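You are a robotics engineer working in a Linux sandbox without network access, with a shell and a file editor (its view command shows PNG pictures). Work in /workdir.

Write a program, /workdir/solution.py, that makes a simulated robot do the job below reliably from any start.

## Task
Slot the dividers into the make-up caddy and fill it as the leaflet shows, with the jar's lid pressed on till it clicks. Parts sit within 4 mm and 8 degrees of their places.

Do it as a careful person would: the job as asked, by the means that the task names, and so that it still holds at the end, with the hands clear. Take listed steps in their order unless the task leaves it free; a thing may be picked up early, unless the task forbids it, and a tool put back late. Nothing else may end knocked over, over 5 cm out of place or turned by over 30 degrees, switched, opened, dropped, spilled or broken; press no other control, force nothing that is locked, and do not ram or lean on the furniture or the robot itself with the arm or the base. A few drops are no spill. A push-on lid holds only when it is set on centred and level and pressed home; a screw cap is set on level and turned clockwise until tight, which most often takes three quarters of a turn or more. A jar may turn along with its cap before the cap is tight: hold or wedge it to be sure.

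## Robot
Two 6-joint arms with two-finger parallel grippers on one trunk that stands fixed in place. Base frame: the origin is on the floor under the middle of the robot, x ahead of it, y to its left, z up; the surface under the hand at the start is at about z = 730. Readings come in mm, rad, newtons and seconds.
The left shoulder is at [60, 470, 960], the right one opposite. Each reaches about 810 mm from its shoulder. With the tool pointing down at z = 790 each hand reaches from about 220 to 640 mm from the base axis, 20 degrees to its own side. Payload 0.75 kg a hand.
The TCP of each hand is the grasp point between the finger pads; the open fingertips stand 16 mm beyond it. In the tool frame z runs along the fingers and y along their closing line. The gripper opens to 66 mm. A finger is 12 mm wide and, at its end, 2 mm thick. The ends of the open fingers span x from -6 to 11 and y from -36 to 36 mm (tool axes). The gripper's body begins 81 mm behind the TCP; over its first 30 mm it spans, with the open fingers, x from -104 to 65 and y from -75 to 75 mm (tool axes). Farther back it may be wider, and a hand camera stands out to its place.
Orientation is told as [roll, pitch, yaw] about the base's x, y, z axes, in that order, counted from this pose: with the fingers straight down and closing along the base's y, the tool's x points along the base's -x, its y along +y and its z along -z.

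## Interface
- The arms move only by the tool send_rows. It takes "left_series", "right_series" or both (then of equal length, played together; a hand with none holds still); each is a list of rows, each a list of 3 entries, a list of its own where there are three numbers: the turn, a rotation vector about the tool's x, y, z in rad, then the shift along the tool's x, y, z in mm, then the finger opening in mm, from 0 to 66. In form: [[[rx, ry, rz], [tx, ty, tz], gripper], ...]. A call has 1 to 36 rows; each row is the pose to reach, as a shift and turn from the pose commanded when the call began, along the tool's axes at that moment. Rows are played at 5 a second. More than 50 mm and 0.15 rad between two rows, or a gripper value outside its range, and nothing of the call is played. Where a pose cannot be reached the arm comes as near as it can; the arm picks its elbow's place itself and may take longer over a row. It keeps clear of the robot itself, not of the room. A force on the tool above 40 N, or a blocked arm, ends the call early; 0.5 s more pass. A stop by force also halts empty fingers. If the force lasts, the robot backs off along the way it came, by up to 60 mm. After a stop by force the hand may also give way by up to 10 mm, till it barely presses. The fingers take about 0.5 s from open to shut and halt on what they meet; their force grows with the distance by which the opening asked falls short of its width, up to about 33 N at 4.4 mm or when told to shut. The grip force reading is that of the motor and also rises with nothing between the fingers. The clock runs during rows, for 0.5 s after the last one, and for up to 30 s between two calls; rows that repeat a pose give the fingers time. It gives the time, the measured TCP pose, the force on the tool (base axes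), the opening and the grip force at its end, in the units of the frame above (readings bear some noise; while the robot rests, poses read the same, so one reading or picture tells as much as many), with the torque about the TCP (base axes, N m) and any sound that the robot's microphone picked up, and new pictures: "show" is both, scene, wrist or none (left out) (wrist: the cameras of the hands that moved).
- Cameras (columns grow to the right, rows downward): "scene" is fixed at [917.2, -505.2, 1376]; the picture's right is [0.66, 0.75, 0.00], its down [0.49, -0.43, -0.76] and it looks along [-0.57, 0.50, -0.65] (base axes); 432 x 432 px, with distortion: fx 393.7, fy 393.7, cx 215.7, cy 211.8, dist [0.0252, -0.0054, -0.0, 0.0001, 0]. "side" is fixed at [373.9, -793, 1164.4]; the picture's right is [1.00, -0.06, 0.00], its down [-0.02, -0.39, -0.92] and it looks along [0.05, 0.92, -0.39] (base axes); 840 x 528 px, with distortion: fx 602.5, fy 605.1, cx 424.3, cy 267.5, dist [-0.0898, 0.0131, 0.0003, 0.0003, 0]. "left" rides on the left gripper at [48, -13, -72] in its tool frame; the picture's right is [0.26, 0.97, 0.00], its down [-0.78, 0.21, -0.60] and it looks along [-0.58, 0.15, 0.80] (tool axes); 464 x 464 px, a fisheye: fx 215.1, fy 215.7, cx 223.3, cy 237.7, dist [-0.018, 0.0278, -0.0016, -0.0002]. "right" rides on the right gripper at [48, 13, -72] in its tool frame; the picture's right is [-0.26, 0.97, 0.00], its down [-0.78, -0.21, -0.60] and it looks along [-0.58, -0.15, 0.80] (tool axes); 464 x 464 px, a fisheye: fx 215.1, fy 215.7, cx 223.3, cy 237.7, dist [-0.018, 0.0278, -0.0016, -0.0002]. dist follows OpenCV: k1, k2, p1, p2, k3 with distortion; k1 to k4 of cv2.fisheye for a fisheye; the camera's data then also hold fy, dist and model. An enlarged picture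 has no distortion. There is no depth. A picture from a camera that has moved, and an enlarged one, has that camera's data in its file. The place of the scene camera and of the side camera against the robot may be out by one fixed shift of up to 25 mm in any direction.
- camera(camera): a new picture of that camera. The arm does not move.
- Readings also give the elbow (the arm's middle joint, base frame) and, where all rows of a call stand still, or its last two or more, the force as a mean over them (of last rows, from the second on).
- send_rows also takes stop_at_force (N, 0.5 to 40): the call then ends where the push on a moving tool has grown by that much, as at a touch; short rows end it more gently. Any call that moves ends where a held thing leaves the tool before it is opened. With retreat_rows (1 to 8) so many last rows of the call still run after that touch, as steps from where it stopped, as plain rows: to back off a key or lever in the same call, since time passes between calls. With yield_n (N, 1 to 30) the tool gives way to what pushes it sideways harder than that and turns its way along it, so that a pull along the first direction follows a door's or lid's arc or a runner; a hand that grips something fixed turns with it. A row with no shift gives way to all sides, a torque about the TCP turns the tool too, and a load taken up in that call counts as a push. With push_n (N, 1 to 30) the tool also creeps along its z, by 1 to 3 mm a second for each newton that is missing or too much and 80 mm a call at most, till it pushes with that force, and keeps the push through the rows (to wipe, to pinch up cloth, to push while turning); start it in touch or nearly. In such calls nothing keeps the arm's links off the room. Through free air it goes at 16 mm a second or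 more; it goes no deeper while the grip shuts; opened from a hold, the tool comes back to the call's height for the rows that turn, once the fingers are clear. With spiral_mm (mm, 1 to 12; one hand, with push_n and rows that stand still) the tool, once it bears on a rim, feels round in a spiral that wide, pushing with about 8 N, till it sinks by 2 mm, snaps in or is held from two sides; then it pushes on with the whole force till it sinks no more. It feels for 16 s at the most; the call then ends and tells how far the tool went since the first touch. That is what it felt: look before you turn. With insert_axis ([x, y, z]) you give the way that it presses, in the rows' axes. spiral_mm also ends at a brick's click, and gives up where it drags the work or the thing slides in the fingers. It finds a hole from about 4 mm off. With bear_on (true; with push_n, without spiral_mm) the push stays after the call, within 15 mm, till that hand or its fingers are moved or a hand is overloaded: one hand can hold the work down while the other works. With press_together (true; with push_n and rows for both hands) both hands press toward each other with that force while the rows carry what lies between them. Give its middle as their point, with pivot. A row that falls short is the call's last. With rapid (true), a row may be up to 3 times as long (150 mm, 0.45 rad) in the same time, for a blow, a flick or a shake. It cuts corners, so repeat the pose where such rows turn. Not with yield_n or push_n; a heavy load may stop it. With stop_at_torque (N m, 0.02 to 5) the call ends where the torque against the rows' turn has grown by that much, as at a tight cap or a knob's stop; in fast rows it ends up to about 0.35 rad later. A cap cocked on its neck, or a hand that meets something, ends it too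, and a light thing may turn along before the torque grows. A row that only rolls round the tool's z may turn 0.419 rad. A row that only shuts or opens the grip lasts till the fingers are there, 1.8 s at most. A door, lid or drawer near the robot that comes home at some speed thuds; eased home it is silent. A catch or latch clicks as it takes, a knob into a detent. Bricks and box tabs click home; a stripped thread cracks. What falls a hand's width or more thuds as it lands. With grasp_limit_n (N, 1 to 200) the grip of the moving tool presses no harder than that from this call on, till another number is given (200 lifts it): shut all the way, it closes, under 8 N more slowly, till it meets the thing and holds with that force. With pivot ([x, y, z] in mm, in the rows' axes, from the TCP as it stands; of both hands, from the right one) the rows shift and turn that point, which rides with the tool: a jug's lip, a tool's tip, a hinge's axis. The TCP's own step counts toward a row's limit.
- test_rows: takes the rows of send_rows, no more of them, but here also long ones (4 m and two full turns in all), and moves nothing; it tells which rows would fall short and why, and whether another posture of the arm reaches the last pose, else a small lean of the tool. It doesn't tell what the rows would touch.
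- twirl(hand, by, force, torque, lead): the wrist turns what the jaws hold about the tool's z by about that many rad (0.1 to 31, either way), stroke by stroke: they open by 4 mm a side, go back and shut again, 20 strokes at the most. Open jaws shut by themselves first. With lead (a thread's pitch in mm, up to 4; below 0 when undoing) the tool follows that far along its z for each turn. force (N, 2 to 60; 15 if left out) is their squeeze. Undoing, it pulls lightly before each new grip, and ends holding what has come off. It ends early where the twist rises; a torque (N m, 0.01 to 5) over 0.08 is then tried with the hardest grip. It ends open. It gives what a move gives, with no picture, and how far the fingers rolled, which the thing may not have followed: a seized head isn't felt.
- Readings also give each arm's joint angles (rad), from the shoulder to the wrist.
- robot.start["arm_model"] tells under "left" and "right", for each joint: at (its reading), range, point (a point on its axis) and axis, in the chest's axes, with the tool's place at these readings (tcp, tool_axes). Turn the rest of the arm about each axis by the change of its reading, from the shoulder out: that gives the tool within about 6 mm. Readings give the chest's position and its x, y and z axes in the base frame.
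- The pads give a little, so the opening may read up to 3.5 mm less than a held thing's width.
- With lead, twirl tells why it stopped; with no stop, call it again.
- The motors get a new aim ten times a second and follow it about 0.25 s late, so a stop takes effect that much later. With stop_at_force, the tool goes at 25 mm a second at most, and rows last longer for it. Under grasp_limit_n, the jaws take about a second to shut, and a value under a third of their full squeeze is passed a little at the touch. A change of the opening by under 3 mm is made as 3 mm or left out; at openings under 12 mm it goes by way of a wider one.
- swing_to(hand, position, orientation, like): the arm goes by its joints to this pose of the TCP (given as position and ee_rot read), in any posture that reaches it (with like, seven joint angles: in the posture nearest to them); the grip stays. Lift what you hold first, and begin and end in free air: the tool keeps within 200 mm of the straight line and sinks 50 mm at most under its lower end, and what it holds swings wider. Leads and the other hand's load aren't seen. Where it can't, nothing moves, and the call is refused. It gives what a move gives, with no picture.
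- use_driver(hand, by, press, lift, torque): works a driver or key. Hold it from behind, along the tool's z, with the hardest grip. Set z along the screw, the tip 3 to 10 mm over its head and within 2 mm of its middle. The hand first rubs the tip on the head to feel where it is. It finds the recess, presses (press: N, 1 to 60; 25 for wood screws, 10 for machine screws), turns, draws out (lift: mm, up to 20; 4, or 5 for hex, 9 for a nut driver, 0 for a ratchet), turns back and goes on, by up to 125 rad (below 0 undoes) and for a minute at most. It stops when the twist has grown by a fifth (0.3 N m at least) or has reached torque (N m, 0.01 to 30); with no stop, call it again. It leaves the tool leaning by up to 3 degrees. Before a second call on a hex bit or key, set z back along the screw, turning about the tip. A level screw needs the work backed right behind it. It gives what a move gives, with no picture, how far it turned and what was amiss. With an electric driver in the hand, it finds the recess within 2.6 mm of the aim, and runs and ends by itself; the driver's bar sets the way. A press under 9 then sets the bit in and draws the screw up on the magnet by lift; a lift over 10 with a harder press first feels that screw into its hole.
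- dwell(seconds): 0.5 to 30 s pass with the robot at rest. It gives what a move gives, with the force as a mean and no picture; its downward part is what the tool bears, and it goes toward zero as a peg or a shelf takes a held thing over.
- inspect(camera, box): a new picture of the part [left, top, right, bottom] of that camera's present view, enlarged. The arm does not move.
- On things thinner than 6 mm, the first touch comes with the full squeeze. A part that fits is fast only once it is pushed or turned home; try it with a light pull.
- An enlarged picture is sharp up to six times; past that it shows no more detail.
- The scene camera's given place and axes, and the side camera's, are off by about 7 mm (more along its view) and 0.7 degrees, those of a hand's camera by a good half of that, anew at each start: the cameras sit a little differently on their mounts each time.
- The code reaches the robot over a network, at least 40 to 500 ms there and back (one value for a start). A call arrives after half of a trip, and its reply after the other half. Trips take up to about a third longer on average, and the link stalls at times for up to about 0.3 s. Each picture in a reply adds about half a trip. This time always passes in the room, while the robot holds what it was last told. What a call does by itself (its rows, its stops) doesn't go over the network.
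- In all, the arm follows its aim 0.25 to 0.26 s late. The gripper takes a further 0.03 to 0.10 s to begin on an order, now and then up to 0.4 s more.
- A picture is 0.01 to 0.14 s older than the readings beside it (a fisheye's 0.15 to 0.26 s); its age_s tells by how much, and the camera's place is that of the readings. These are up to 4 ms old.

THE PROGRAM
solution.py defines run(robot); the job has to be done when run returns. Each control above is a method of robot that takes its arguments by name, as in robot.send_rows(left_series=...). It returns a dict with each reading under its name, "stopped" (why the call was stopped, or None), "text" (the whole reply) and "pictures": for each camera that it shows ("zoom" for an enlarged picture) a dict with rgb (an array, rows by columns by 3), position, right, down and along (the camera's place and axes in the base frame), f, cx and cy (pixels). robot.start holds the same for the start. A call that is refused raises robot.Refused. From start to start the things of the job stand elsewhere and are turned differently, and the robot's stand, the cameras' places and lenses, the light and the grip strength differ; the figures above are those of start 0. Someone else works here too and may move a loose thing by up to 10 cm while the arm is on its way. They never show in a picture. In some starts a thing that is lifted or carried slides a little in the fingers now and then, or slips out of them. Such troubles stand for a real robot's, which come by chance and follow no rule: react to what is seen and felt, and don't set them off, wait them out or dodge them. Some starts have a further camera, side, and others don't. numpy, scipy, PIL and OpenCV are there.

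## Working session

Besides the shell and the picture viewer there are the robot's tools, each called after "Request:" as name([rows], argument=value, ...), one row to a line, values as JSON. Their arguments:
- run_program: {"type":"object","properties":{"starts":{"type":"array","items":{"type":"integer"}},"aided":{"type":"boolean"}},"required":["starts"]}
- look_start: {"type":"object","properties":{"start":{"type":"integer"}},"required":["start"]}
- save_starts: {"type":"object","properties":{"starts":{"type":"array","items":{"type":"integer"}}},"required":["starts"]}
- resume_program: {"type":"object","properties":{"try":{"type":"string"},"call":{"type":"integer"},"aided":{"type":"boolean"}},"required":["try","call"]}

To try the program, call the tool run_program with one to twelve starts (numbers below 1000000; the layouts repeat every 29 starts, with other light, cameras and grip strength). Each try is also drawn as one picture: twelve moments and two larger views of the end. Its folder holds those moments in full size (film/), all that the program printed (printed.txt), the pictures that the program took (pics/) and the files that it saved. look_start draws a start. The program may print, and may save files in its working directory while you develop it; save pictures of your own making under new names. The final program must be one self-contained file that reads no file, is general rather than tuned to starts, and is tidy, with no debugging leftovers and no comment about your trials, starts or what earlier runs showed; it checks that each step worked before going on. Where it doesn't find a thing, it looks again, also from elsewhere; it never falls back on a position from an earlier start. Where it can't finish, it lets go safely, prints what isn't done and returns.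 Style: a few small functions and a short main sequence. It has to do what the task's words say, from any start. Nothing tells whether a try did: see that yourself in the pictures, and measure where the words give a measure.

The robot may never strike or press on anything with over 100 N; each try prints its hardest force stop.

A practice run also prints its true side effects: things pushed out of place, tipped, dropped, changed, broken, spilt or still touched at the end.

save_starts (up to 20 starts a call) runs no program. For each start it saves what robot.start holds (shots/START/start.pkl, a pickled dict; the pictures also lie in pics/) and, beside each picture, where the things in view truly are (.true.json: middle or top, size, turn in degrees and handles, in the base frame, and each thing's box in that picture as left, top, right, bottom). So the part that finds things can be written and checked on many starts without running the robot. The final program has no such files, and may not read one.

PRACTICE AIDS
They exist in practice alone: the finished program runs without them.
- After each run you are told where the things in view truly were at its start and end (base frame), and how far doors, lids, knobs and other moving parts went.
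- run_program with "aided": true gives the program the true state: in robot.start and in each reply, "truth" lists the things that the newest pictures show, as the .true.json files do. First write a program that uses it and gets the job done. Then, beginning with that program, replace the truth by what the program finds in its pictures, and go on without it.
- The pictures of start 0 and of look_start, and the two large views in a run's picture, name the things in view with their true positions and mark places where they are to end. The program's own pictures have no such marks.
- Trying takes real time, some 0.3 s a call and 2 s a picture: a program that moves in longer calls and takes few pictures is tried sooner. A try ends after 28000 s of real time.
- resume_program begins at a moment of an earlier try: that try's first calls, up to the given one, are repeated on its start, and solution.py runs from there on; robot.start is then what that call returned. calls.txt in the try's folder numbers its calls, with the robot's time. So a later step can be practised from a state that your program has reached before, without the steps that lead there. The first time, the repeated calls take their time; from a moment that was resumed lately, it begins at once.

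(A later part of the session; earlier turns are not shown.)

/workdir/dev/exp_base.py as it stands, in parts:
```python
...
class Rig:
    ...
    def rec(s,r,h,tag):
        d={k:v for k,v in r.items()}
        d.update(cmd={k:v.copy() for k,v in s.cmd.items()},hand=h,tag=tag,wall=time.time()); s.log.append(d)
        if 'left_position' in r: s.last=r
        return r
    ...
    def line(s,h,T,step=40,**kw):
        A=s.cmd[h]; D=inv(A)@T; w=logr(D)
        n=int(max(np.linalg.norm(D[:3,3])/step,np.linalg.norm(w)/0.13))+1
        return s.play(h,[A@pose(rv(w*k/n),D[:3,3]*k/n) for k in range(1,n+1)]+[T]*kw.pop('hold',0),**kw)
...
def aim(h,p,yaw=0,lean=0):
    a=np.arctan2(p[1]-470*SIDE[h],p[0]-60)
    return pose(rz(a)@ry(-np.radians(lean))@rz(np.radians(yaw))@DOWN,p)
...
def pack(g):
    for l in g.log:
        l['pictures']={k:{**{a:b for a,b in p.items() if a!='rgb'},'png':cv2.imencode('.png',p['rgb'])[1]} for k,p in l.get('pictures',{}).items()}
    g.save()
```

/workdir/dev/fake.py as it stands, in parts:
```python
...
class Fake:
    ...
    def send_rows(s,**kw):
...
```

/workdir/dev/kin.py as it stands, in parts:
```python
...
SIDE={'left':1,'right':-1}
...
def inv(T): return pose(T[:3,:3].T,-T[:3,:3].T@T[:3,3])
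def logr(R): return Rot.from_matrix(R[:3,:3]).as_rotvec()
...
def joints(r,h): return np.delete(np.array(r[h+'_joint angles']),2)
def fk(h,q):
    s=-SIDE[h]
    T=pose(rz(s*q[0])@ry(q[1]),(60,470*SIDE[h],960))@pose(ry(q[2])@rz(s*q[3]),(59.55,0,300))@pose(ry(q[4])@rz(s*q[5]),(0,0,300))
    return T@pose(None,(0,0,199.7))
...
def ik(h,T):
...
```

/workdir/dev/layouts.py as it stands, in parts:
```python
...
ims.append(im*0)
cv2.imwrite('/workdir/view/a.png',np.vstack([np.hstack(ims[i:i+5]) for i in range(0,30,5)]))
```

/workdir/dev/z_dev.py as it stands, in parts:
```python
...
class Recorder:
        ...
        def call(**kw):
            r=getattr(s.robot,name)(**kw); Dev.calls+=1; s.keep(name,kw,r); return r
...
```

Request:
run_program(starts=[1,8,17], aided=true)

```text
start 1: the program ran to its end; ended at 224 s after 58 calls; force stops 0; side effects: none; picture: runs/009_start1/film.png
truly, at the start (base frame, mm): short divider middle [446.0, 310.0, 758.0], turned -11.0 degrees; short divider middle [436.0, 261.0, 758.0], turned -11.0 degrees; handle divider middle [456.0, 359.0, 788.0], turned -11.0 degrees; lipstick holder middle [296.0, 264.0, 766.0], turned 126.0 degrees; gold lipstick middle [443.0, 211.0, 775.0], turned -74.0 degrees; gold lipstick middle [359.0, 165.0, 775.0], turned -178.0 degrees; gold lipstick middle [254.0, 23.0, 775.0], turned 48.0 degrees; gold lipstick middle [302.0, -64.0, 775.0], turned -19.0 degrees; brush stand middle [554.0, 212.0, 768.0], turned -15.0 degrees; blusher brush middle [442.0, -294.0, 807.0], turned -101.0 degrees; cotton pad jar middle [253.0, -149.0, 769.0], turned -8.0 degrees; toner bottle middle [364.0, -120.0, 799.0], turned 134.0 degrees; cologne bottle middle [430.0, -355.0, 772.0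], turned -5.0 degrees; cold cream jar middle [235.0, -67.0, 769.0], turned -31.0 degrees; jar lid middle [349.0, -224.0, 753.0], turned -101.0 degrees; caddy tray middle [437.0, 38.0, 756.0], turned -101.0 degrees
truly, at the end (base frame, mm): short divider middle [446.0, 310.0, 758.0], turned -11.0 degrees; short divider middle [436.0, 261.0, 758.0], turned -11.0 degrees; handle divider middle [456.0, 359.0, 788.0], turned -11.0 degrees; lipstick holder middle [296.0, 264.0, 766.0], turned 126.0 degrees; gold lipstick middle [443.0, 211.0, 775.0], turned -74.0 degrees; gold lipstick middle [359.0, 165.0, 775.0], turned -178.0 degrees; gold lipstick middle [254.0, 23.0, 775.0], turned 48.0 degrees; gold lipstick middle [302.0, -64.0, 775.0], turned -19.0 degrees; brush stand middle [554.0, 212.0, 768.0], turned -15.0 degrees; blusher brush middle [442.0, -294.0, 807.0], turned -101.0 degrees; cotton pad jar middle [253.0, -149.0, 769.0], turned -8.0 degrees; toner bottle middle [364.0, -120.0, 799.0], turned 134.0 degrees; cologne bottle middle [430.0, -355.0, 772.0], turned -5.0 degrees; cold cream jar middle [235.0, -67.0, 769.0], turned -31.0 degrees; jar lid middle [349.0, -224.0, 753.0], turned -101.0 degrees; purple work board middle [393.0, 47.0, 752.0], turned -101.0 degrees
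Traceback (most recent call last):
  File "solution.py", line 1351, in run
    try: real_run(robot)
         ~~~~~~~~^^^^^^^
  File "solution.py", line 1278, in run
    move(bench, step)
    ~~~~^^^^^^^^^^^^^
  File "solution.py", line 1306, in g
    r=f(*a,**k)
  File "solution.py", line 1241, in move
    arm = take(bench, route)
  File "solution.py", line 1175, in take
    sight(bench, arm, part)
    ~~~~~^^^^^^^^^^^^^^^^^^
  File "solution.py", line 1161, in sight
    if bench.look(arm)[part].share < 0.5:
       ~~~~~~~~~~~~~~~^^^^^^
KeyError: <<run_path>.Thing object at 0x7f70e759a570>

calls 58 t 223 cpu 111

start 8: the program ran to its end; ended at 235 s after 108 calls; force stops 0; side effects: none; picture: runs/009_start8/film.png
truly, at the start (base frame, mm): short divider middle [417.0, 296.0, 758.0], turned 5.0 degrees; short divider middle [421.0, 247.0, 758.0], turned 5.0 degrees; handle divider middle [413.0, 346.0, 788.0], turned 5.0 degrees; lipstick holder middle [284.0, 248.0, 766.0], turned 79.0 degrees; gold lipstick middle [336.0, 374.0, 775.0], turned -69.0 degrees; gold lipstick middle [591.0, 77.0, 775.0], turned 161.0 degrees; gold lipstick middle [301.0, -151.0, 775.0], turned 39.0 degrees; gold lipstick middle [319.0, -30.0, 775.0], turned 124.0 degrees; brush stand middle [288.0, 148.0, 768.0], turned -14.0 degrees; blusher brush middle [582.0, -285.0, 807.0], turned -85.0 degrees; cotton pad jar middle [465.0, -149.0, 769.0], turned -85.0 degrees; toner bottle middle [564.0, -131.0, 799.0], turned -85.0 degrees; cologne bottle middle [571.0, -215.0, 782.0], turned -85.0 degrees; cold cream jar middle [382.0, -215.0, 769.0], turned 132.0 degrees; jar lid middle [473.0, -244.0, 753.0], turned -85.0 degrees; purple work board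 middle [440.0, 29.0, 752.0], turned -85.0 degrees
truly, at the end (base frame, mm): short divider middle [483.0, 69.0, 764.0], turned 5.0 degrees; short divider middle [490.0, -6.0, 764.0], turned -175.0 degrees; handle divider middle [487.0, 31.0, 794.0], turned -85.0 degrees; lipstick holder middle [284.0, 248.0, 766.0], turned 79.0 degrees; gold lipstick middle [336.0, 374.0, 775.0], turned -69.0 degrees; gold lipstick middle [591.0, 78.0, 775.0], turned 161.0 degrees; gold lipstick middle [301.0, -151.0, 775.0], turned 39.0 degrees; gold lipstick middle [319.0, -30.0, 775.0], turned 124.0 degrees; brush stand middle [288.0, 148.0, 768.0], turned -14.0 degrees; blusher brush middle [582.0, -284.0, 807.0], turned -85.0 degrees; cotton pad jar middle [465.0, -149.0, 769.0], turned -85.0 degrees; toner bottle middle [563.0, -130.0, 799.0], turned -85.0 degrees; cologne bottle middle [571.0, -215.0, 782.0], turned -85.0 degrees; cold cream jar middle [382.0, -215.0, 769.0], turned 132.0 degrees; jar lid middle [473.0, -243.0, 753.0], turned -85.0 degrees; purple work board middle [439.0, 30.0, 752.0], turned -85.0 degrees
Traceback (most recent call last):
  File "solution.py", line 1351, in run
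    try: real_run(robot)
         ~~~~~~~~^^^^^^^
  File "solution.py", line 1278, in run
    move(bench, step)
    ~~~~^^^^^^^^^^^^^
  File "solution.py", line 1306, in g
    r=f(*a,**k)
  File "solution.py", line 1241, in move
    arm = take(bench, route)
  File "solution.py", line 1178, in take
    sight(bench, arm, part)
    ~~~~~^^^^^^^^^^^^^^^^^^
  File "solution.py", line 1162, in sight
    raise Trouble(f"the {part.name} is not where it was")
<run_path>.Trouble: the brush stand is not where it was

calls 108 t 234 cpu 34

start 17: the program ran to its end; ended at 296 s after 129 calls; force stops 0; side effects: caddy short1 is still touched; picture: runs/009_start17/film.png
truly, at the start (base frame, mm): short divider middle [334.0, 218.0, 758.0], turned 0.0 degrees; short divider middle [334.0, 168.0, 758.0], turned 0.0 degrees; handle divider middle [335.0, 268.0, 788.0], turned 0.0 degrees; lipstick holder middle [248.0, 104.0, 766.0], turned 139.0 degrees; gold lipstick middle [481.0, 16.0, 775.0], turned -46.0 degrees; gold lipstick middle [328.0, 125.0, 775.0], turned -46.0 degrees; gold lipstick middle [238.0, -168.0, 775.0], turned -28.0 degrees; gold lipstick middle [207.0, -112.0, 775.0], turned -1.0 degrees; brush stand middle [465.0, 184.0, 768.0], turned -70.0 degrees; blusher brush middle [445.0, -376.0, 807.0], turned -90.0 degrees; cotton pad jar middle [341.0, -230.0, 769.0], turned -90.0 degrees; toner bottle middle [441.0, -221.0, 799.0], turned -90.0 degrees; cologne bottle middle [241.0, -362.0, 782.0], turned 36.0 degrees; cold cream jar middle [260.0, -246.0, 769.0], turned -75.0 degrees; jar lid middle [340.0, -325.0, 753.0], turned -90.0 degrees; caddy tray middle [377.0, -50.0, 756.0], turned -90.0 degrees
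truly, at the end (base frame, mm): short divider middle [334.0, 218.0, 758.0], turned 0.0 degrees; short divider middle [367.0, -90.0, 793.0], turned 3.0 degrees; handle divider middle [335.0, 268.0, 788.0], turned 0.0 degrees; lipstick holder middle [248.0, 104.0, 766.0], turned 139.0 degrees; gold lipstick middle [481.0, 16.0, 775.0], turned -46.0 degrees; gold lipstick middle [328.0, 125.0, 775.0], turned -46.0 degrees; gold lipstick middle [238.0, -168.0, 775.0], turned -28.0 degrees; gold lipstick middle [207.0, -112.0, 775.0], turned -2.0 degrees; brush stand middle [465.0, 184.0, 768.0], turned -70.0 degrees; blusher brush middle [445.0, -376.0, 807.0], turned -90.0 degrees; cotton pad jar middle [341.0, -230.0, 769.0], turned -90.0 degrees; toner bottle middle [441.0, -221.0, 799.0], turned -90.0 degrees; cologne bottle middle [241.0, -362.0, 782.0], turned 36.0 degrees; cold cream jar middle [260.0, -246.0, 769.0], turned -75.0 degrees; jar lid middle [340.0, -325.0, 753.0], turned -90.0 degrees; caddy tray middle [369.0, -54.0, 756.0], turned -92.0 degrees
Traceback (most recent call last):
  File "solution.py", line 1351, in run
    try: real_run(robot)
         ~~~~~~~~^^^^^^^
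  File "solution.py", line 1278, in run
    move(bench, step)
    ~~~~^^^^^^^^^^^^^
  File "solution.py", line 1306, in g
    r=f(*a,**k)
  File "solution.py", line 1248, in move
    return put(bench, arm, step)
  File "solution.py", line 1216, in put
    raise Trouble(f"the {part.name} does not go into its place")
<run_path>.Trouble: the short divider does not go into its place

calls 129 t 295 cpu 33
```

```bash
cd /workdir/runs; grep -n "SURVEY" 009_start8/log.txt; awk '/MOVE/{f=1} f' 009_start8/log.txt | cut -c1-190 | head -62; echo ...; tail -22 009_start8/log.txt | head -8 | cut -c1-200
```

```text
32:[19 38s c25] SURVEY lost [] short[-219    0    0] short[-269    0    0] handl[-320    0    0] blush[326 117   0] toner[170 111   0] stand[-132 -141    0] lid[276  11   0] holde[-233 -135    0] pad[180  11   0] cream[239 -77   0] colog[255 110   0] gold[  49 -125    0] gold[ 169 -154    0] gold[-354  -74    0] gold[-34 155   0] leafl[ 45 267 -10]
[19 38s c25] MOVE short divider
[19 38s c25]  grasp short divider cost 2.4 left Grip(x=-16, z=22, width=5, opening=20) lean 32
[20 70s c25]    l 36r at [-226.4   17.6  111. ] off [-7.8 -0.6 38.9][0.4 3.1 5.3] F [-12.1   5.5   0.8] w 20.1
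[21 72s c25]    l 8r at [-219.8   16.7   70.4] off [-1.2 -1.6 -1.7][-0.6  0.2  0.1] F [0.3 0.3 2.7] w 20.1
[22 72s c26]   look l 0.83/709 [-2.3 10.6 -4.9][ 0.   0.1 -0.4] handl 0.77/83[-0.5 -1.6  0. ] holde 0.86/92[ 0.5 -0.6  0. ]
[23 75s c26]    l 9r at [-219.4   17.3   61. ] off [-0.6 -0.7 -1.1][-0.1  0.2 -0. ] F [0.4 1.  2. ] w 20.1
[24 77s c26]    l 6r at [-217.1   19.6   35.2] off [1.6 1.6 3.2][ 0.1 -0.3  0.1] F [-10.1   3.9   3.5] w 20.1
[25 77s c26]   look l 0.75/551 [-0.1 -0.3 -0.2][ 0.1 -0.   0. ] short 0.64/181 short 0.83/94[-0.9 -0.7  0. ] handl 0.72/39[1.6 1.  0. ] stand 0.88/24[-0.8  0.1 -0. ] holde 0.67/47[-0.  -0.9 
[26 80s c26]    l 10r at [-218.1   18.9   32.5] off [0.9 1.4 0.5][ 0.4 -0.1  0.2] F [-8.6  4.7  3.4] w 20.1
[27 82s c26]    l 10r at [-219.    18.7   32.4] off [0.1 1.3 0.3][-0.  -0.1  0. ] F [-9.2  4.4  3.6] w 20.1
[28 84s c26]    l 3r at [-220.9   19.1   32.2] off [-1.8  1.6  0.1][-0.   0.3  0. ] F [-10.1   6.9   4.8] w 4.1
[29 86s c26]    l 6r at [-221.    20.8   50.2] off [-0.2  1.7 -1.9][ 0.3 -0.3 -0.3] F [11.5 -6.  -5.8] w 4.1
[30 86s c26]   look l 0.84/478 [ 0.3  0.3 -0.2][-0. -0. -0.] short 0.79/131[ 1.2  0.7 -0. ] handl 0.85/87[-0.9 -0.8  0. ]
[30 86s c26]   hold 0.64/73 [-1.   2.5 -1.1][-0.2 -0.8  0.6] part at [-218.4    0.9   19.1] tilt [-0.4  0.5] yaw 89.3
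[30 86s c26]  next goal cost 1.2 [37.9 44.9  6. ]
[31 94s c26]    l 36r at [-44.5  41.8 160.1] off [-84.8  16.8  77. ][-17.3  25.7 -39.8] F [-12.2  15.3  -1.6] w 4.1
[32 99s c26]    l 20r at [38.9 24.  78. ] off [-1.4 -1.  -5.2][ 0.3  0.7 -0.3] F [ 3.8 -4.7  2.7] w 4.1
[33 99s c26]   look l 0.90/591 [0.7 3.4 0.2][0.3 0.1 0.8] handl 0.96/22[0.2 1.4 0. ] toner 0.90/126[ 0.8 -0.4  0. ] pad 0.84/63[-0.2 -0.8 -0. ] colog 0.86/79[-0.3 -1.1 -0. ]
[33 99s c26]   hold 0.69/71 [0.3 0.2 0.4][-0.   0.1  0.1] part at [35.2 47.5 47.2] tilt [ 0.8 -0.6] yaw 90.4
[34 100s c27]    l 3r at [38.9 25.6 72.3] off [-1.6  0.6 -3.4][ 0.3  0.4 -0.1] F [ 3.9 -5.7  1.8] w 4.1
[35 103s c27]    l 9r at [40.  25.4 68.2] off [-0.5  0.4  1.6][ 0.  -0.  -0.1] F [ 2.3 -3.3  2.9] w 4.1
[36 103s c27]   look l 0.90/555 [ 0.   0.2 -0.1][ 0. -0. -0.] 
[36 103s c27]   hold 0.67/74 [0.1 0.  0.3][ 0.   0.2 -0. ] part at [37.5 45.6 36.3] tilt [-0.1  0. ] yaw 89.9
[37 103s c27]   look l zoom 0.86/173 [0.1 0.  0.1][-0. -0.  0.] 
[37 103s c27]   hold 0.73/72 [-0.1  0.1 -0.5][-0.1 -0.2 -0.1] part at [37.4 45.4 36.8] tilt [-0.1 -0.1] yaw 90.1
[38 106s c27]    l 11r at [38.6 25.9 66.4] off [-2.1  0.7 -0.1][0.  0.  0.2] F [-2.5  0.6  2.8] w 4.1
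[39 109s c27]    l 11r at [41.6 25.5 66.8] off [1.  0.4 0.3][ 0.1  0.  -0.4] F [ 0.4 -2.5  3. ] w 4.1
[40 112s c27]    l 11r at [41.5 24.1 67.4] off [ 0.9 -1.   0.9][ 0.1 -0.1  0.1] F [ 1.3 -3.7  4.2] w 4.1
[41 115s c27]    l 11r at [40.6 25.6 66.2] off [-0.1  0.5 -0.3][-0.1  0.  -0.1] F [ 1.5 -4.1  2.1] w 4.1
[42 116s c27]    l 5r at [40.  26.  56.5] off [-0.6  0.9 -1. ][-0.1  0.   0.1] F [-0.3  0.   3.4] w 4.1
[43 116s c27]   look l 0.88/478 [ 0.1  0.1 -0.2][-0.  0. -0.] 
[43 116s c27]   hold 0.65/68 [ 0.3 -0.1  0.5][0.2 0.3 0.1] part at [37.5 45.8 24.2] tilt [-0.1  0.4] yaw 89.8
[44 119s c27]    l 7r at [42.9 25.8 38.8] off [2.2 0.8 1.8][ 0.2 -0.6 -0. ] F [-8.8 16.7  2.5] w 4.1
[45 119s c27]   look l 0.86/367 [-1.2 -0.8 -0.2][-0.  0. -0.] handl 0.58/18 toner 0.96/84[-0.1 -0.7  0. ] pad 0.88/23[-0.9 -1.2 -0. ] colog 0.76/65[-0.8 -1.4 -0. ]
[45 119s c28]   hold 0.42/35 [-3.3  0.5  3.5][ 0.8 -2.3  0.8] part at [38.7 49.6  5.4] tilt [-0.9 -2.6] yaw 88.9
[46 121s c28]    l 3r at [41.7 25.  38.5] off [2.2 0.8 1.8][ 0.2 -0.6  0.1] F [-6.  10.9  2.7] w 4.1
[47 123s c28]    l 3r at [41.8 24.8 38.5] off [2.3 0.6 1.7][ 0.1 -0.7  0.1] F [-0.5  0.5  0.4] w 20.1
[48 125s c28]    l 10r at [44.5 25.7 80.9] off [3.5 1.  2.5][ 0.1 -0.7  0.1] F [  7.2 -11.1  -3.7] w 20.1
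[49 125s c28]   look l 0.80/681 [-1.1 -0.5  0.4][ 0.1 -0.  -0.1] short 0.43/119 toner 0.90/57[-0.8  0.2 -0. ] pad 0.89/79[-1.1 -0.4 -0. ]
[49 125s c28] DONE short divider misfit 6.0 [38.6  4.5  5.4]
[49 125s c28] MOVE short divider
[49 125s c28]  grasp short divider cost 2.0 left Grip(x=-16, z=22, width=5, opening=20) lean 8
[50 133s c28]    l 33r at [-268.9  -16.6   82. ] off [ 0.1 -1.4 -0.3][-0.2 -0.3  0.4] F [ 1.9 -1.1  3.8] w 20.1
[51 133s c28]   look l 0.78/467 [ 1.   1.7 -1. ][ 0.  -0.1  0.1] short 0.57/154[-0.8  0.2 -0. ] gold 0.85/104[-0.1 -0.8  0. ] gold 0.73/21[-0.9  0.6 -0. ]
[52 136s c28]    l 7r at [-269.   -15.7   71.8] off [ 0.7 -0.7 -0.5][ 0.1 -0.2 -0.2] F [ 1.9 -1.9  4.4] w 20.1
[53 137s c28]    l 6r at [-270.9  -14.7   31.4] off [-1.1  0.3 -0.9][ 0.1 -0.1 -0.1] F [ 2.6 -1.5  3.3] w 20.1
[54 137s c28]   look l 0.72/362 [-0.2  0.3  0.1][-0.2  0.   0. ] short 0.58/184
[55 139s c28]    l 3r at [-268.7  -15.2   31.6] off [ 1.4 -0.3 -0.7][ 0.1 -0.3 -0.1] F [ 0.2 -1.6  4.2] w 4.1
[56 142s c28]    l 10r at [-267.9  -14.1   92.1] off [0.8 1.2 0.5][-0.1 -0.4  0. ] F [-0.3  0.  -6.6] w 4.1
[57 142s c29]   look l 0.91/366 [ 0.4 -0.3  0. ][ 0.1 -0.1  0. ] gold 0.93/45[-0.7 -0.4 -0. ]
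[57 142s c29]   hold 0.64/87 [-0.3  2.2 -1.7][-0.5 -0.3  0.7] part at [-269.3   -0.    62.4] tilt [-0.1 -0.3] yaw 89.4
[57 142s c29]  next goal cost 0.8 [-37.9  45.1   6. ]
[58 146s c29]    l 17r at [-35.9  32.2  79.4] off [-0.   1.2 -2.4][-0.1  0.4 -0.1] F [ 2.6 -1.7  3.5] w 4.1
[59 146s c29]   look l 0.87/325 [-0.8 -0.3  0.4][ 0.  -0.  -0.2] short 0.88/83[ 0.7 -3.   0. ]
[59 146s c29]   hold 0.63/78 [2.1 0.8 3.9][ 0.2  3.1 -0.5] part at [-39.2  44.5  45.9] tilt [-0.   3.1] yaw 90.1
[60 149s c29]    l 6r at [-36.   29.9  75.6] off [-0.9 -0.7 -1.7][ 0.1 -0.1 -0.1] F [ 12.9 -13.2  -3.5] w 4.1
[61 151s c29]    l 8r at [-34.9  30.5  67.9] off [ 0.1 -0.2 -0.4][0.2 0.  0.1] F [ 3.7 -3.9  3.3] w 4.1
[62 151s c29]   look l 0.89/303 [-0.1 -0.  -0.3][ 0.  0. -0.] 
[62 151s c29]   hold 0.64/77 [ 0.4 -0.  -1.1][-0.4  0.7 -0.2] part at [-37.8  44.3  35.4] tilt [0.3 0.5] yaw 90.4
[63 151s c29]   look l zoom 0.84/139 [-0.   0.1 -0. ][-0. -0.  0.] 
[63 151s c29]   hold 0.63/90 [-0.1  0.2  0.1][ 0.7 -3.1  0.3] part at [-38.1  44.5  35.3] tilt [-0.3 -2.6] yaw 90.0
[64 154s c29]    l 9r at [-35.4  32.8  67.3] off [-0.7  0.3 -0.6][ 0.1 -0.  -0. ] F [-0.6 -0.9  3.9] w 4.1
...
[105 230s c34]   look l 0.80/570 [ 0.6 -0.9 -0.8][-0.   0.  -0.1] stand 0.64/164[-1.2 -2.1 -0. ] holde 0.89/113[-1.4 -0.6  0. ]
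[106 233s c34]    l 7r at [-134.6 -142.5   85.1] off [-0.3 -1.  -0.5][-0.1 -0.   0. ] F [ 0.8 -1.9  3.7] w 65.8
[107 234s c34]    l 5r at [-135.6 -141.    55.2] off [-1.3  0.5 -0.5][-0.2  0.   0.2] F [ 0.7 -2.   3.6] w 65.8
[108 234s c34]   look l 0.72/480 [-0.   0.2  0.6][ 0.1 -0.  -0. ] stand 0.44/212
[108 234s c34] Traceback (most recent call last):
  File "solution.py", line 1351, in run
    try: real_run(robot)
         ~~~~~~~~^^^^^^^
```

```bash
cd /workdir; cat dev/sheet.py; ls runs/009_start8/ov | tr '\n' ' '; cat > dev/ov.py <<'E'
import sys,cv2,numpy as np
# ov.py run size cols call...
run,size,cols=sys.argv[1],int(sys.argv[2]),int(sys.argv[3]); ims=[]
for c in sys.argv[4:]:
    r=run
    if ':' in c: r,c=c.split(':')
    im=cv2.imread(f'/workdir/runs/{r}/ov/{c}.jpg'); im=cv2.resize(im,(size,size),interpolation=cv2.INTER_AREA); cv2.putText(im,c,(5,20),0,.7,(0,255,255),2); ims.append(im)
while len(ims)%cols: ims.append(ims[0]*0)
cv2.imwrite('/workdir/view/a.png',np.vstack([np.hstack(ims[i:i+cols]) for i in range(0,len(ims),cols)]))
E
python dev/ov.py 009_start8 700 2 25 36 37 108
```

```text
import sys, numpy as np, cv2
def sheet(files, out, cols=3, scale=1.0):
    ims=[cv2.imread(f) for f in files]
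    h=max(i.shape[0] for i in ims); w=max(i.shape[1] for i in ims)
    rows=(len(ims)+cols-1)//cols
    S=np.zeros((rows*h,cols*w,3),np.uint8)
    for k,i in enumerate(ims):
        S[(k//cols)*h:(k//cols)*h+i.shape[0],(k%cols)*w:(k%cols)*w+i.shape[1]]=i
    if scale!=1: S=cv2.resize(S,None,fx=scale,fy=scale,interpolation=cv2.INTER_CUBIC if scale>1 else cv2.INTER_AREA)
    cv2.imwrite(out,S)
if __name__=='__main__':
    sheet(sys.argv[4:],sys.argv[1],int(sys.argv[2]),float(sys.argv[3]))
103.jpg 105.jpg 108.jpg 22.jpg 25.jpg 30.jpg 33.jpg 36.jpg 37.jpg 43.jpg 45.jpg 49.jpg 51.jpg 54.jpg 57.jpg 59.jpg 62.jpg 63.jpg 69.jpg 71.jpg 75.jpg 77.jpg 81.jpg 84.jpg 87.jpg 90.jpg 91.jpg 97.jpg 99.jpg 
```

View /workdir/view/a.png

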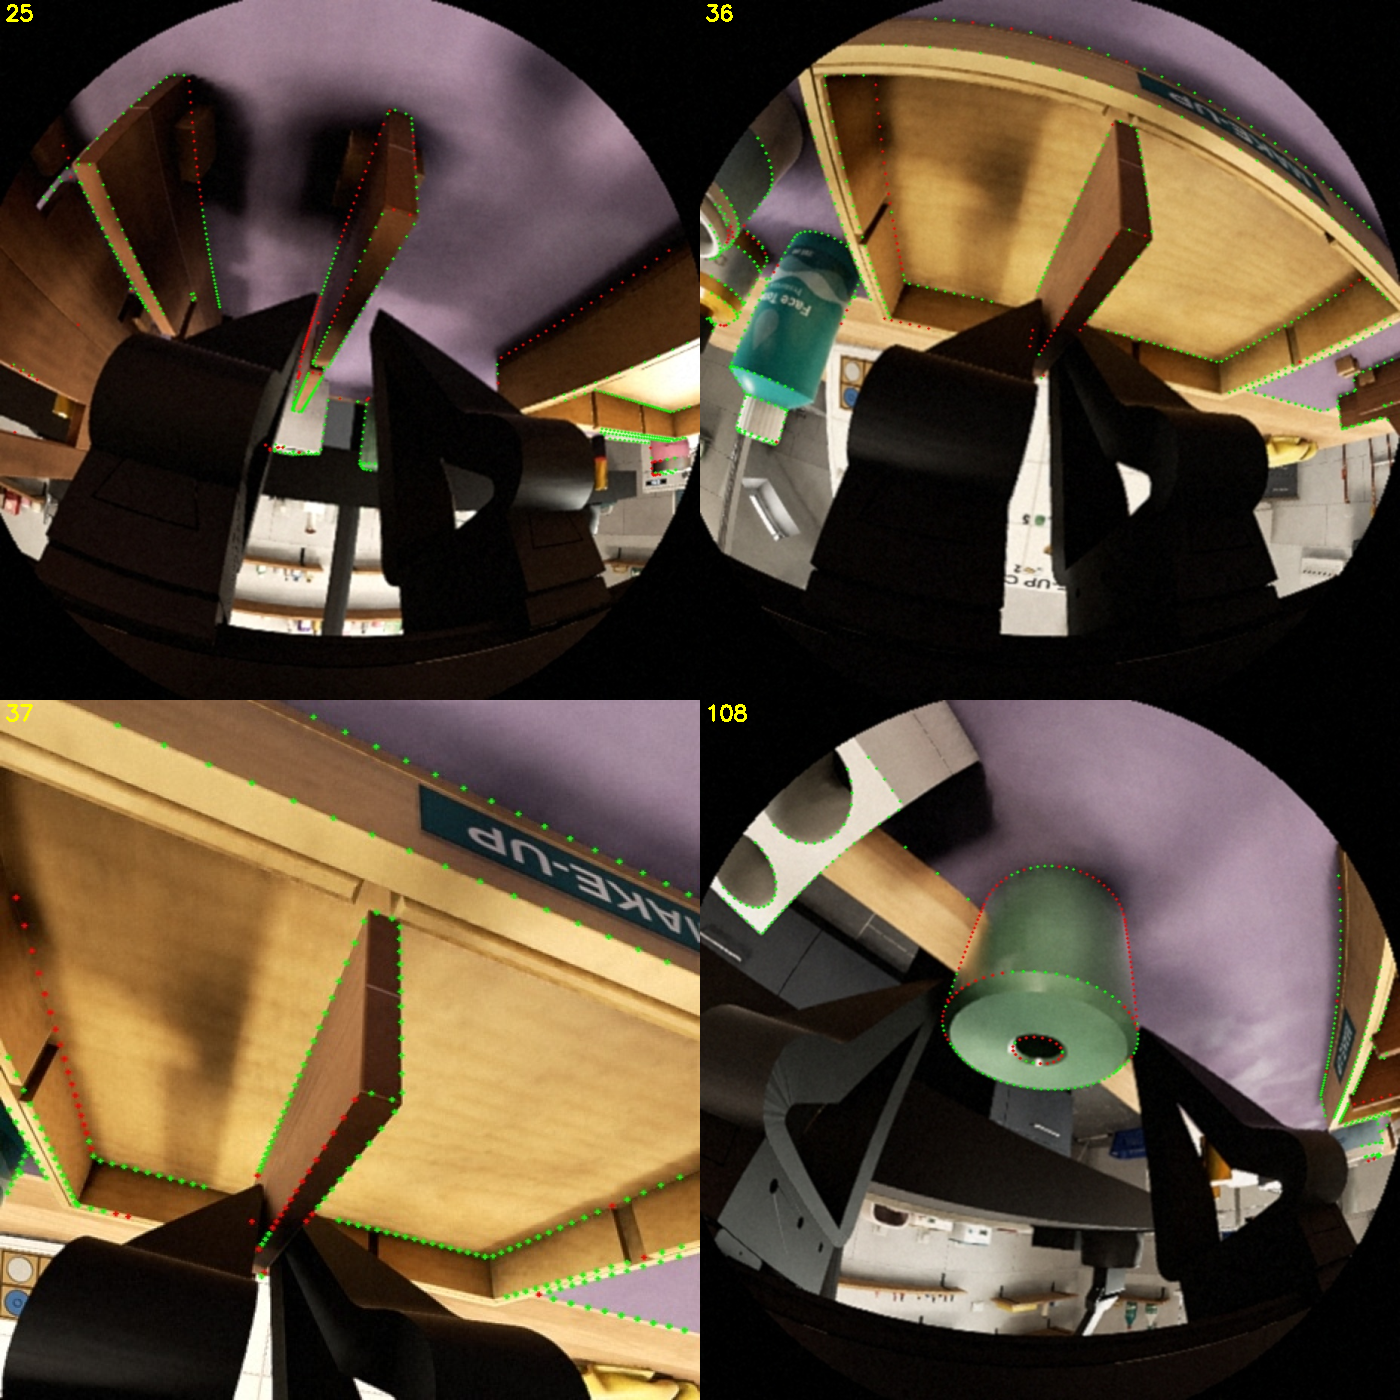

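```bash
cd /workdir/runs; grep "look\|SURVEY" 009_start1/log.txt | head -21 | cut -c1-220 | sed -n '1,4p;11,21p'; grep -v "  look" 009_start17/log.txt | awk '/MOVE/{f=1} f'  | cut -c1-150 | head -58
```

```text
[19 46s c2]   look l 0.31/571 [ 1.4  6.9 -2.9][ -0.2   4.2 -12. ] board 0.19/102 tray 0.50/221 short 0.10/79 short 0.18/65 handl 0.26/104
[19 46s c2]   look r 0.86/389 [-10.4 -32.8  -0.5][ 4.5  0.9 -1. ] short 0.84/31[-0.6 -0.6  0. ] handl 0.94/34[-1.  -0.5  0. ]
[19 46s c2]   look l 0.27/454 [ 0.6 -0.   1.9][-0.1  0.3  0.1] board 0.27/116 tray 0.50/73 short 0.25/66 short 0.33/69 handl 0.11/130
[19 46s c2]   look l 0.35/373 [ 0.9 -0.8  2.1][ 0.6  0.1 -0. ] board 0.42/88 tray 0.40/77 short 0.29/57 short 0.41/55 handl 0.24/96
[19 46s c3]   look l 0.31/570 [ 1.8 -0.5 -0.4][ 0.1 -0.1 -0. ] board 0.19/102 tray 0.50/219 short 0.11/79 short 0.19/66 handl 0.26/104
[19 46s c3]   look r 0.88/389 [-3.8 -2.5  0.6][ 0.2 -0.   0. ] short 0.90/29[-0.7 -0.6  0. ] handl 0.97/34[-1.1 -0.1  0. ]
[19 46s c3]   look l 0.26/453 [-0.5 -1.8  0.9][ 0.   0.1 -0. ] board 0.26/116 tray 0.49/73 short 0.25/67 short 0.33/68 handl 0.10/129
[19 46s c3]   look l 0.35/373 [1.7 2.2 2.9][ 0.2  0.1 -0. ] board 0.45/88 tray 0.39/75 short 0.29/57 short 0.40/56 handl 0.20/97
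[19 46s c3]   look l 0.50/590 [ 1.   0.4 -1. ][ 0.2 -0.   0.1] board 0.40/52 short 0.28/79 short 0.34/64 handl 0.20/97
[19 46s c3]   look l 0.39/600 [-0.8  0.1  0.4][-0.2  0.1 -0. ] board 0.38/152 short 0.22/75 short 0.24/71 handl 0.25/143
[19 46s c3]   look r 0.81/242 [ 1.7 -3.  -0.8][-0.  -0.2  0.1] tray 0.57/48
[19 46s c3]   look r 0.87/220 [-0.3 -1.1  0.1][ 0.4 -0.2  0. ] blush 0.85/25[-1.1 -0.3 -0. ]
[19 46s c3]   look r 0.82/455 [-0.2 -0.8 -1.3][-0.  -0.1  0.1] blush 0.93/40[ 1.1 -0.5 -0. ]
[19 46s c4]   look r 0.79/449 [0.5 1.2 1.3][-0.1  0.1 -0.1] blush 0.97/34[0.5 0.7 0. ]
[38 120s c50]   look l 0.55/362 [-0.5  0.1  0.5][-0.1 -0.  -0.2] board 0.22/90 tray 0.49/153 holde 0.90/116[ 0.7 -0.6  0. ]
[19 39s c23] MOVE short divider
[19 39s c23]  grasp short divider cost 5.0 left Grip(x=44, z=22, width=5, opening=20) lean -8
[20 66s c23]    l 20r at [-220.2   48.    66.7] off [-1.2 -1.1 -4.8][-0.6  0.3  0.1] F [ 2.7 -1.9  2.5] w 19.4
[22 69s c23]    l 8r at [-218.7   49.9   61.6] off [-0.3  1.5  0.1][ 0.2 -0.1  0.2] F [ 2.3 -2.3  3.9] w 19.4
[23 70s c23]    l 5r at [-219.9   49.2   32.4] off [-1.4  0.8  0.9][0.  0.2 0.2] F [ 1.  -1.3  5.6] w 19.4
[25 74s c24]    l 10r at [-217.9   48.    33.4] off [ 0.5 -0.4  1.9][ 0.  -0.1 -0.4] F [-0.2  1.5  6.2] w 19.4
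[26 77s c24]    l 10r at [-217.1   48.1   33.8] off [ 1.3 -0.3  2.3][-0.1 -0.1 -0.2] F [-1.9  0.7 11.2] w 18.9
[27 80s c24]    l 10r at [-218.1   48.5   33. ] off [0.3 0.1 1.5][ 0.3 -0.3  0.2] F [-2.7  1.5 10. ] w 19.2
[28 82s c24]    l 10r at [-217.3   48.2   33.2] off [ 1.1 -0.3  1.7][ 0.1 -0.1  0. ] F [-0.8 -0.9 12.7] w 18.9
[29 84s c24]    l 3r at [-215.    48.5   32.6] off [3.4 0.1 1.1][ 0.2 -0.6  0.1] F [-1.3 -0.6 14. ] w 4.3
[30 86s c24]    l 7r at [-214.1   48.    57.4] off [ 0.9 -0.4 -5.1][-0.4  0.4  0.1] F [-1.3  0.3 -6.1] w 4.3
[31 86s c24]   hold 0.86/117 [ 0.2  3.6 -1.1][-0.4  0.6 -0. ] part at [-217.6    0.3   26.6] tilt [0.2 0.8] yaw 90.0
[31 86s c24]  next air cost 4.5 [ 11.6  70.1 228.2]
[32 93s c24]    l 27r at [-43.7  76.6 235.1] off [ 1.3  1.6 -4.9][ 0.1 -0.  -0.1] F [-7.7 11.3 -1.8] w 4.3
[33 93s c24]   hold 0.86/80 [-1.  -0.1  0.9][-0.5 -2.6 -0.1] part at [ 11.8  72.8 220.5] tilt [-20.5 -11.1] yaw 170.4
[33 93s c24]  grasp short divider cost 1.1 right Grip(x=-16, z=22, width=5, opening=20) lean 40
[34 100s c24]    r 28r at [109.1  60.  251.9] off [ 0.1  3.4 -2.5][ 0.1 -0.1 -0.5] F [1.3 0.1 4.7] w 20.0
[36 103s c25]    r 6r at [100.   59.1 254.6] off [0.2 1.  1. ][ 0.2 -0.2  0. ] F [-5.5 -6.9 -2.1] w 20.0
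[37 106s c25]    r 11r at [ 19.9  64.2 254.2] off [-0.1  0.  -0.9][ 0.  -0.3  0.1] F [-7.2 -8.7 -3.3] w 20.0
[39 110s c25]    r 10r at [ 20.3  65.4 252.1] off [-0.3 -0.2 -0.3][-0.2  0.1 -0.1] F [-7.5 -8.5 -3.1] w 20.0
[40 111s c25]    r 3r at [ 19.9  65.4 251.9] off [-0.7 -0.2 -0.5][-0.3 -0.  -0.1] F [-7.8 -9.7 -0.4] w 4.3
[41 113s c25]    l 3r at [-44.1  77.3 233.9] off [ 1.4  1.8 -5. ][-0.1 -0.   0. ] F [-7.7  9.6 -1.3] w 20.2
[42 116s c25]    l 11r at [-104.2   81.1  237.7] off [-0.3 -0.2  2.8][ 0.3 -0.   0.3] F [ 9.3 -9.3  0.2] w 20.2
[43 121s c25]    l 24r at [-496.1  -28.1  293.5] off [-1.1 -3.1  3.5][ 0.1 -0.2  0.3] F [ 7.2 -0.7  2.5] w 20.2
[44 121s c25]   hold 0.66/78 [-0.8 -1.1 -0.8][-0.  -0.7  0.2] part at [ 11.7  75.5 217.8] tilt [-18.7 -11.3] yaw 170.7
[44 121s c25]  next goal cost 0.6 [38.  45.4  6. ]
[45 128s c25]    r 23r at [37.5 25.2 81.4] off [ 0.7 -0.8 -1.2][ 0.1 -0.3  0.2] F [-0.1  2.   3.1] w 4.3
[46 128s c26]   hold 0.51/76 [-0.1  0.  -0.2][-0.  -0.1  0.1] part at [38.8 40.8 49.9] tilt [0.1 0.2] yaw 90.6
[47 130s c26]    r 4r at [36.4 27.  76.7] off [-0.5  0.9  2.4][ 0.2  0.2 -0.3] F [-4.1 -7.9  3.1] w 4.3
[48 133s c26]    r 8r at [38.1 25.9 64.9] off [ 1.3 -0.2 -0.5][-0.1  0.1 -0.3] F [-0.5  1.7  2.5] w 4.3
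[49 133s c26]   hold 0.65/54 [  6.5   1.  -11.8][ 1.5 11.7  1.7] part at [38.1 32.8 39.5] tilt [ 0.3 11.7] yaw 87.4
[50 133s c27]   hold 0.66/52 [0.4 0.  0. ][ 0.1  0.3 -0.1] part at [38.1 32.5 39.2] tilt [ 0.2 12.1] yaw 87.4
[51 139s c27]    r 19r at [35.5 34.6 60.9] off [-2.9  1.   2.2][ 0.5  0.2 -0.1] F [-2.2 -7.7  2.8] w 4.3
[52 142s c27]    r 10r at [38.4 34.6 59.6] off [-0.   0.9  0.9][-0.2 -0.1  0.3] F [-2.9 -6.5  3.6] w 4.3
[53 144s c27]    r 9r at [37.5 33.3 58.5] off [-0.8 -0.4 -0.2][-0.2 -0.1 -0. ] F [-2.5 -7.2  3.6] w 4.3
[54 147s c27]    r 10r at [36.  33.2 59.7] off [-2.4 -0.4  1.1][-0.1  0.3  0.4] F [-0.6 -2.8  1.8] w 4.3
[55 149s c27]    r 5r at [37.2 33.1 49.6] off [-1.1 -0.6 -0.1][-0.   0.2  0.2] F [-2.5 -4.1  3.5] w 4.3
[56 149s c27]   hold 0.67/65 [ 7.4 -1.5  3.4][1.1 7.8 1. ] part at [38.6 43.  17.6] tilt [0.  7.6] yaw 88.7
[57 152s c27]    r 9r at [41.3 31.1 70.8] off [ 4.1 -0.2 -1.1][ 0.3 -0.3 -0.3] F [ 2.   6.4 -1.1] w 4.3
[58 155s c27]    r 7r at [39.4 32.  65.1] off [2.1 0.6 0.2][ 0.4 -0.1 -0. ] F [-2.6 -7.4  3.4] w 4.3
[59 157s c27]    r 9r at [37.1 31.7 64.9] off [-0.1  0.4  0. ][-0.3 -0.1 -0.4] F [-2.7 -6.9  5.3] w 4.3
[60 157s c28]   hold 0.70/78 [ 6.3  0.9 -1.9][-0.1 17.7  0.3] part at [37.2 40.7 30.8] tilt [-0.9 17.6] yaw 89.3
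[61 157s c28]   hold 0.68/83 [ 0.2  0.4 -0.2][-0.1 -0.5  0.2] part at [37.  40.3 30.7] tilt [-0.7 17.2] yaw 89.4
[62 164s c28]    r 25r at [43.5 26.9 71.7] off [4.9 0.2 6.5][-1.2 -0.6 -0.3] F [ 1.3 -0.3  4.3] w 4.3 right hand out of reach, approached as far as th
[63 166s c28]    r 8r at [44.  27.3 71.3] off [5.4 0.5 6. ][-0.7 -0.9 -0.4] F [-1.4 -7.4  4.6] w 4.3 right hand out of reach, approached as far as the
[64 168s c28]    r 8r at [43.4 27.5 71.5] off [4.8 0.8 6.3][-0.4 -0.5 -0.4] F [-1.9 -6.8  4.6] w 4.3 right hand out of reach, approached as far as the
[65 171s c28]    r 8r at [42.7 27.9 72.5] off [4.2 1.2 7.3][-0.1 -0.2 -0.3] F [-2.  -6.4  4.6] w 4.3 right hand out of reach, approached as far as the
[66 172s c28]    r 6r at [42.7 27.9 72.5] off [ 4.2  1.2 16.3][-0.1 -0.2 -0.3] F [-1.3 -5.8  4.2] w 4.3 right hand out of reach, approached as far as 
[67 174s c28]    r 5r at [43.9 26.6 85.4] off [ 5.3 -0.1 13.2][-0.6 -0.6 -0.5] F [ 3.1  6.9 -1.4] w 4.3 the right wrist leant on something, up to 6 N
[68 175s c28]    r 6r at [42.5 27.6 80.9] off [ 4.   0.8 15.7][-0.4 -0.3 -0.4] F [-0.9 -6.8  5.3] w 4.3
[69 178s c28]    r 8r at [40.2 27.5 72.9] off [1.7 0.8 7.7][-0.1 -0.2 -0.2] F [-0.8 -6.9  5.4] w 4.3 right hand out of reach, approached as far as the
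[70 180s c28]    r 8r at [38.9 26.8 73.2] off [0.4 0.1 8. ][-0.1 -0.1  0. ] F [-0.2 -4.6  4.2] w 4.3 right hand out of reach, approached as far as the
[71 182s c28]    r 8r at [40.7 27.7 71.7] off [2.2 1.  6.5][-0.3 -0.2 -0.2] F [-1.6 -7.2  4.4] w 4.3 the right wrist leant on something, up to 4 N
[72 182s c28]   hold 0.65/74 [-1.5 -2.1  3.9][  0.9 -12.3   0.3] part at [42.4 50.9 41.5] tilt [  0.5 -11.9] yaw 88.8
[73 182s c28]   hold 0.66/70 [-6.2 -0.   5.6][-0.6 -5.3 -0.8] part at [42.  58.  46.2] tilt [  0.5 -17.1] yaw 89.7
[74 190s c28]    r 27r at [35.  25.9 73.1] off [-1.8  1.4  5.2][-0.1  0.4  0.1] F [-0.8 -1.5  3.2] w 4.3
[75 192s c28]    r 9r at [38.7 23.4 66.6] off [ 1.9 -1.  -1.2][-0.5 -0.5 -0.4] F [-3.1 -7.2  4. ] w 4.3
[76 195s c28]    r 10r at [37.8 23.6 67.5] off [ 1.  -0.9 -0.4][-0.1 -0.2 -0.3] F [-2.7 -7.6  4.8] w 4.3
```

```bash
cd /workdir; cat > dev/exp5.py <<'E'
def both(g,qs,tag,**k):
    kw={}
    for h in SIDE:
        kw[h+'_series']=[[logr(D).tolist(),D[:3,3].tolist(),g.grip[h]] for D in (inv(g.cmd[h])@fk(h,q) for q in qs)]
    r=g.robot.send_rows(**kw,**k)
    for h in SIDE: g.cmd[h]=fk(h,qs[-1])
    g.rec(r,'both',tag)
    return [qs[-1]-joints(r,h) for h in SIDE]
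def run(robot):
    np.set_printoptions(precision=1,suppress=True)
    g=Rig(robot)
    for h in SIDE: g.line(h,aim(h,(330,SIDE[h]*400,1010)))
    q=ik('left',aim('left',(500,180,950),0,15))
    for h in SIDE: g.line(h,fk(h,q))
    for o in (66,40,20,0):
        g.grip={h:o for h in SIDE}; both(g,[q]*5,'jaws',show='wrist')
    d=np.array([1,1,-1,1,1,1])*1e-3
    for hold in (0,1,2,4):
        for step in (3,10):
            E=[]
            for rep in (1,-1):
                both(g,[q+rep*d*10*k for k in range(1,5)],'pre'); q=q+rep*d*40; E.append([])
                for i in range(6):
                    E[-1].append(both(g,[q+rep*d*step*k/2 for k in [1,2]+[2]*hold],f'{hold},{step},{rep}')); q=q+rep*d*step
            print(hold,step,1e3*np.sqrt(np.var(E,1,ddof=1).mean((0,1))))
    pack(g)
E
cat dev/kin.py dev/exp_base.py dev/exp5.py > solution.py
```

```text
(no output)
```

Request:
run_program(starts=[0,8], aided=true)

```text
start 0: the program ran to its end; ended at 175 s after 120 calls; force stops 0; side effects: none; picture: runs/010_start0/film.png
truly, at the start (base frame, mm): short divider middle [482.0, 302.0, 758.0], turned -3.0 degrees; short divider middle [480.0, 252.0, 758.0], turned -3.0 degrees; handle divider middle [485.0, 352.0, 788.0], turned -3.0 degrees; lipstick holder middle [351.0, 246.0, 766.0], turned -2.0 degrees; gold lipstick middle [374.0, 184.0, 775.0], turned 72.0 degrees; gold lipstick middle [579.0, 187.0, 775.0], turned -180.0 degrees; gold lipstick middle [324.0, -125.0, 775.0], turned 179.0 degrees; gold lipstick middle [327.0, -23.0, 775.0], turned -175.0 degrees; brush stand middle [632.0, 291.0, 768.0], turned 116.0 degrees; blusher brush middle [569.0, -296.0, 807.0], turned -93.0 degrees; cotton pad jar middle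 [471.0, -146.0, 769.0], turned -93.0 degrees; toner bottle middle [571.0, -140.0, 799.0], turned -93.0 degrees; cologne bottle middle [486.0, -320.0, 782.0], turned 75.0 degrees; cold cream jar middle [386.0, -126.0, 769.0], turned 6.0 degrees; jar lid middle [466.0, -241.0, 753.0], turned -93.0 degrees; purple work board middle [469.0, 35.0, 752.0], turned -93.0 degrees
truly, at the end (base frame, mm): short divider middle [482.0, 302.0, 758.0], turned -3.0 degrees; short divider middle [480.0, 252.0, 758.0], turned -3.0 degrees; handle divider middle [485.0, 352.0, 788.0], turned -3.0 degrees; lipstick holder middle [351.0, 246.0, 766.0], turned -2.0 degrees; gold lipstick middle [374.0, 184.0, 775.0], turned 72.0 degrees; gold lipstick middle [579.0, 187.0, 775.0], turned -180.0 degrees; gold lipstick middle [324.0, -125.0, 775.0], turned 179.0 degrees; gold lipstick middle [327.0, -23.0, 775.0], turned -175.0 degrees; brush stand middle [632.0, 291.0, 768.0], turned 116.0 degrees; blusher brush middle [569.0, -296.0, 807.0], turned -93.0 degrees; cotton pad jar middle [471.0, -146.0, 769.0], turned -93.0 degrees; toner bottle middle [571.0, -140.0, 799.0], turned -93.0 degrees; cologne bottle middle [486.0, -320.0, 782.0], turned 75.0 degrees; cold cream jar middle [386.0, -126.0, 769.0], turned 6.0 degrees; jar lid middle [466.0, -241.0, 753.0], turned -93.0 degrees; caddy tray middle [514.0, 32.0, 756.0], turned -93.0 degrees
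0 3 [1.  2.4 2.8 2.3 3.1 1.9]
0 10 [1.3 1.8 3.7 2.7 4.2 3.7]
1 3 [1.1 2.  3.  2.  2.7 2.1]
1 10 [0.9 1.5 2.7 2.1 2.9 2.6]
2 3 [1.1 1.7 2.6 2.3 3.1 3.2]
2 10 [1.  2.1 3.3 2.1 3.4 3.2]
4 3 [1.2 2.4 3.4 2.3 3.4 2.4]
4 10 [1.2 2.2 3.6 2.4 3.8 3.5]

start 8: the program ran to its end; ended at 163 s after 120 calls; force stops 0; side effects: none; picture: runs/010_start8/film.png
truly, at the start (base frame, mm): short divider middle [417.0, 296.0, 758.0], turned 5.0 degrees; short divider middle [421.0, 247.0, 758.0], turned 5.0 degrees; handle divider middle [413.0, 346.0, 788.0], turned 5.0 degrees; lipstick holder middle [284.0, 248.0, 766.0], turned 79.0 degrees; gold lipstick middle [336.0, 374.0, 775.0], turned -69.0 degrees; gold lipstick middle [591.0, 77.0, 775.0], turned 161.0 degrees; gold lipstick middle [301.0, -151.0, 775.0], turned 39.0 degrees; gold lipstick middle [319.0, -30.0, 775.0], turned 124.0 degrees; brush stand middle [288.0, 148.0, 768.0], turned -14.0 degrees; blusher brush middle [582.0, -285.0, 807.0], turned -85.0 degrees; cotton pad jar middle [465.0, -149.0, 769.0], turned -85.0 degrees; toner bottle middle [564.0, -131.0, 799.0], turned -85.0 degrees; cologne bottle middle [571.0, -215.0, 782.0], turned -85.0 degrees; cold cream jar middle [382.0, -215.0, 769.0], turned 132.0 degrees; jar lid middle [473.0, -244.0, 753.0], turned -85.0 degrees; purple work board middle [440.0, 29.0, 752.0], turned -85.0 degrees
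truly, at the end (base frame, mm): short divider middle [417.0, 296.0, 758.0], turned 5.0 degrees; short divider middle [421.0, 247.0, 758.0], turned 5.0 degrees; handle divider middle [413.0, 346.0, 788.0], turned 5.0 degrees; lipstick holder middle [284.0, 248.0, 766.0], turned 79.0 degrees; gold lipstick middle [336.0, 374.0, 775.0], turned -69.0 degrees; gold lipstick middle [591.0, 77.0, 775.0], turned 161.0 degrees; gold lipstick middle [301.0, -151.0, 775.0], turned 39.0 degrees; gold lipstick middle [319.0, -30.0, 775.0], turned 124.0 degrees; brush stand middle [288.0, 148.0, 768.0], turned -14.0 degrees; blusher brush middle [582.0, -285.0, 807.0], turned -85.0 degrees; cotton pad jar middle [465.0, -149.0, 769.0], turned -85.0 degrees; toner bottle middle [564.0, -131.0, 799.0], turned -85.0 degrees; cologne bottle middle [571.0, -215.0, 782.0], turned -85.0 degrees; cold cream jar middle [382.0, -215.0, 769.0], turned 132.0 degrees; jar lid middle [473.0, -244.0, 753.0], turned -85.0 degrees; caddy tray middle [484.0, 33.0, 756.0], turned -85.0 degrees
0 3 [1.1 1.7 3.1 2.2 3.5 2.9]
0 10 [1.7 2.6 4.9 2.7 4.1 3.2]
1 3 [1.1 1.7 2.9 2.2 3.3 2.4]
1 10 [1.1 2.3 4.2 2.4 3.7 3.3]
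2 3 [1.3 2.5 3.3 1.9 3.6 2.3]
2 10 [1.4 2.4 4.4 2.  3.4 2.9]
4 3 [1.6 2.2 3.4 2.6 3.4 2.1]
4 10 [1.6 2.7 5.1 2.2 3.7 3.4]
```

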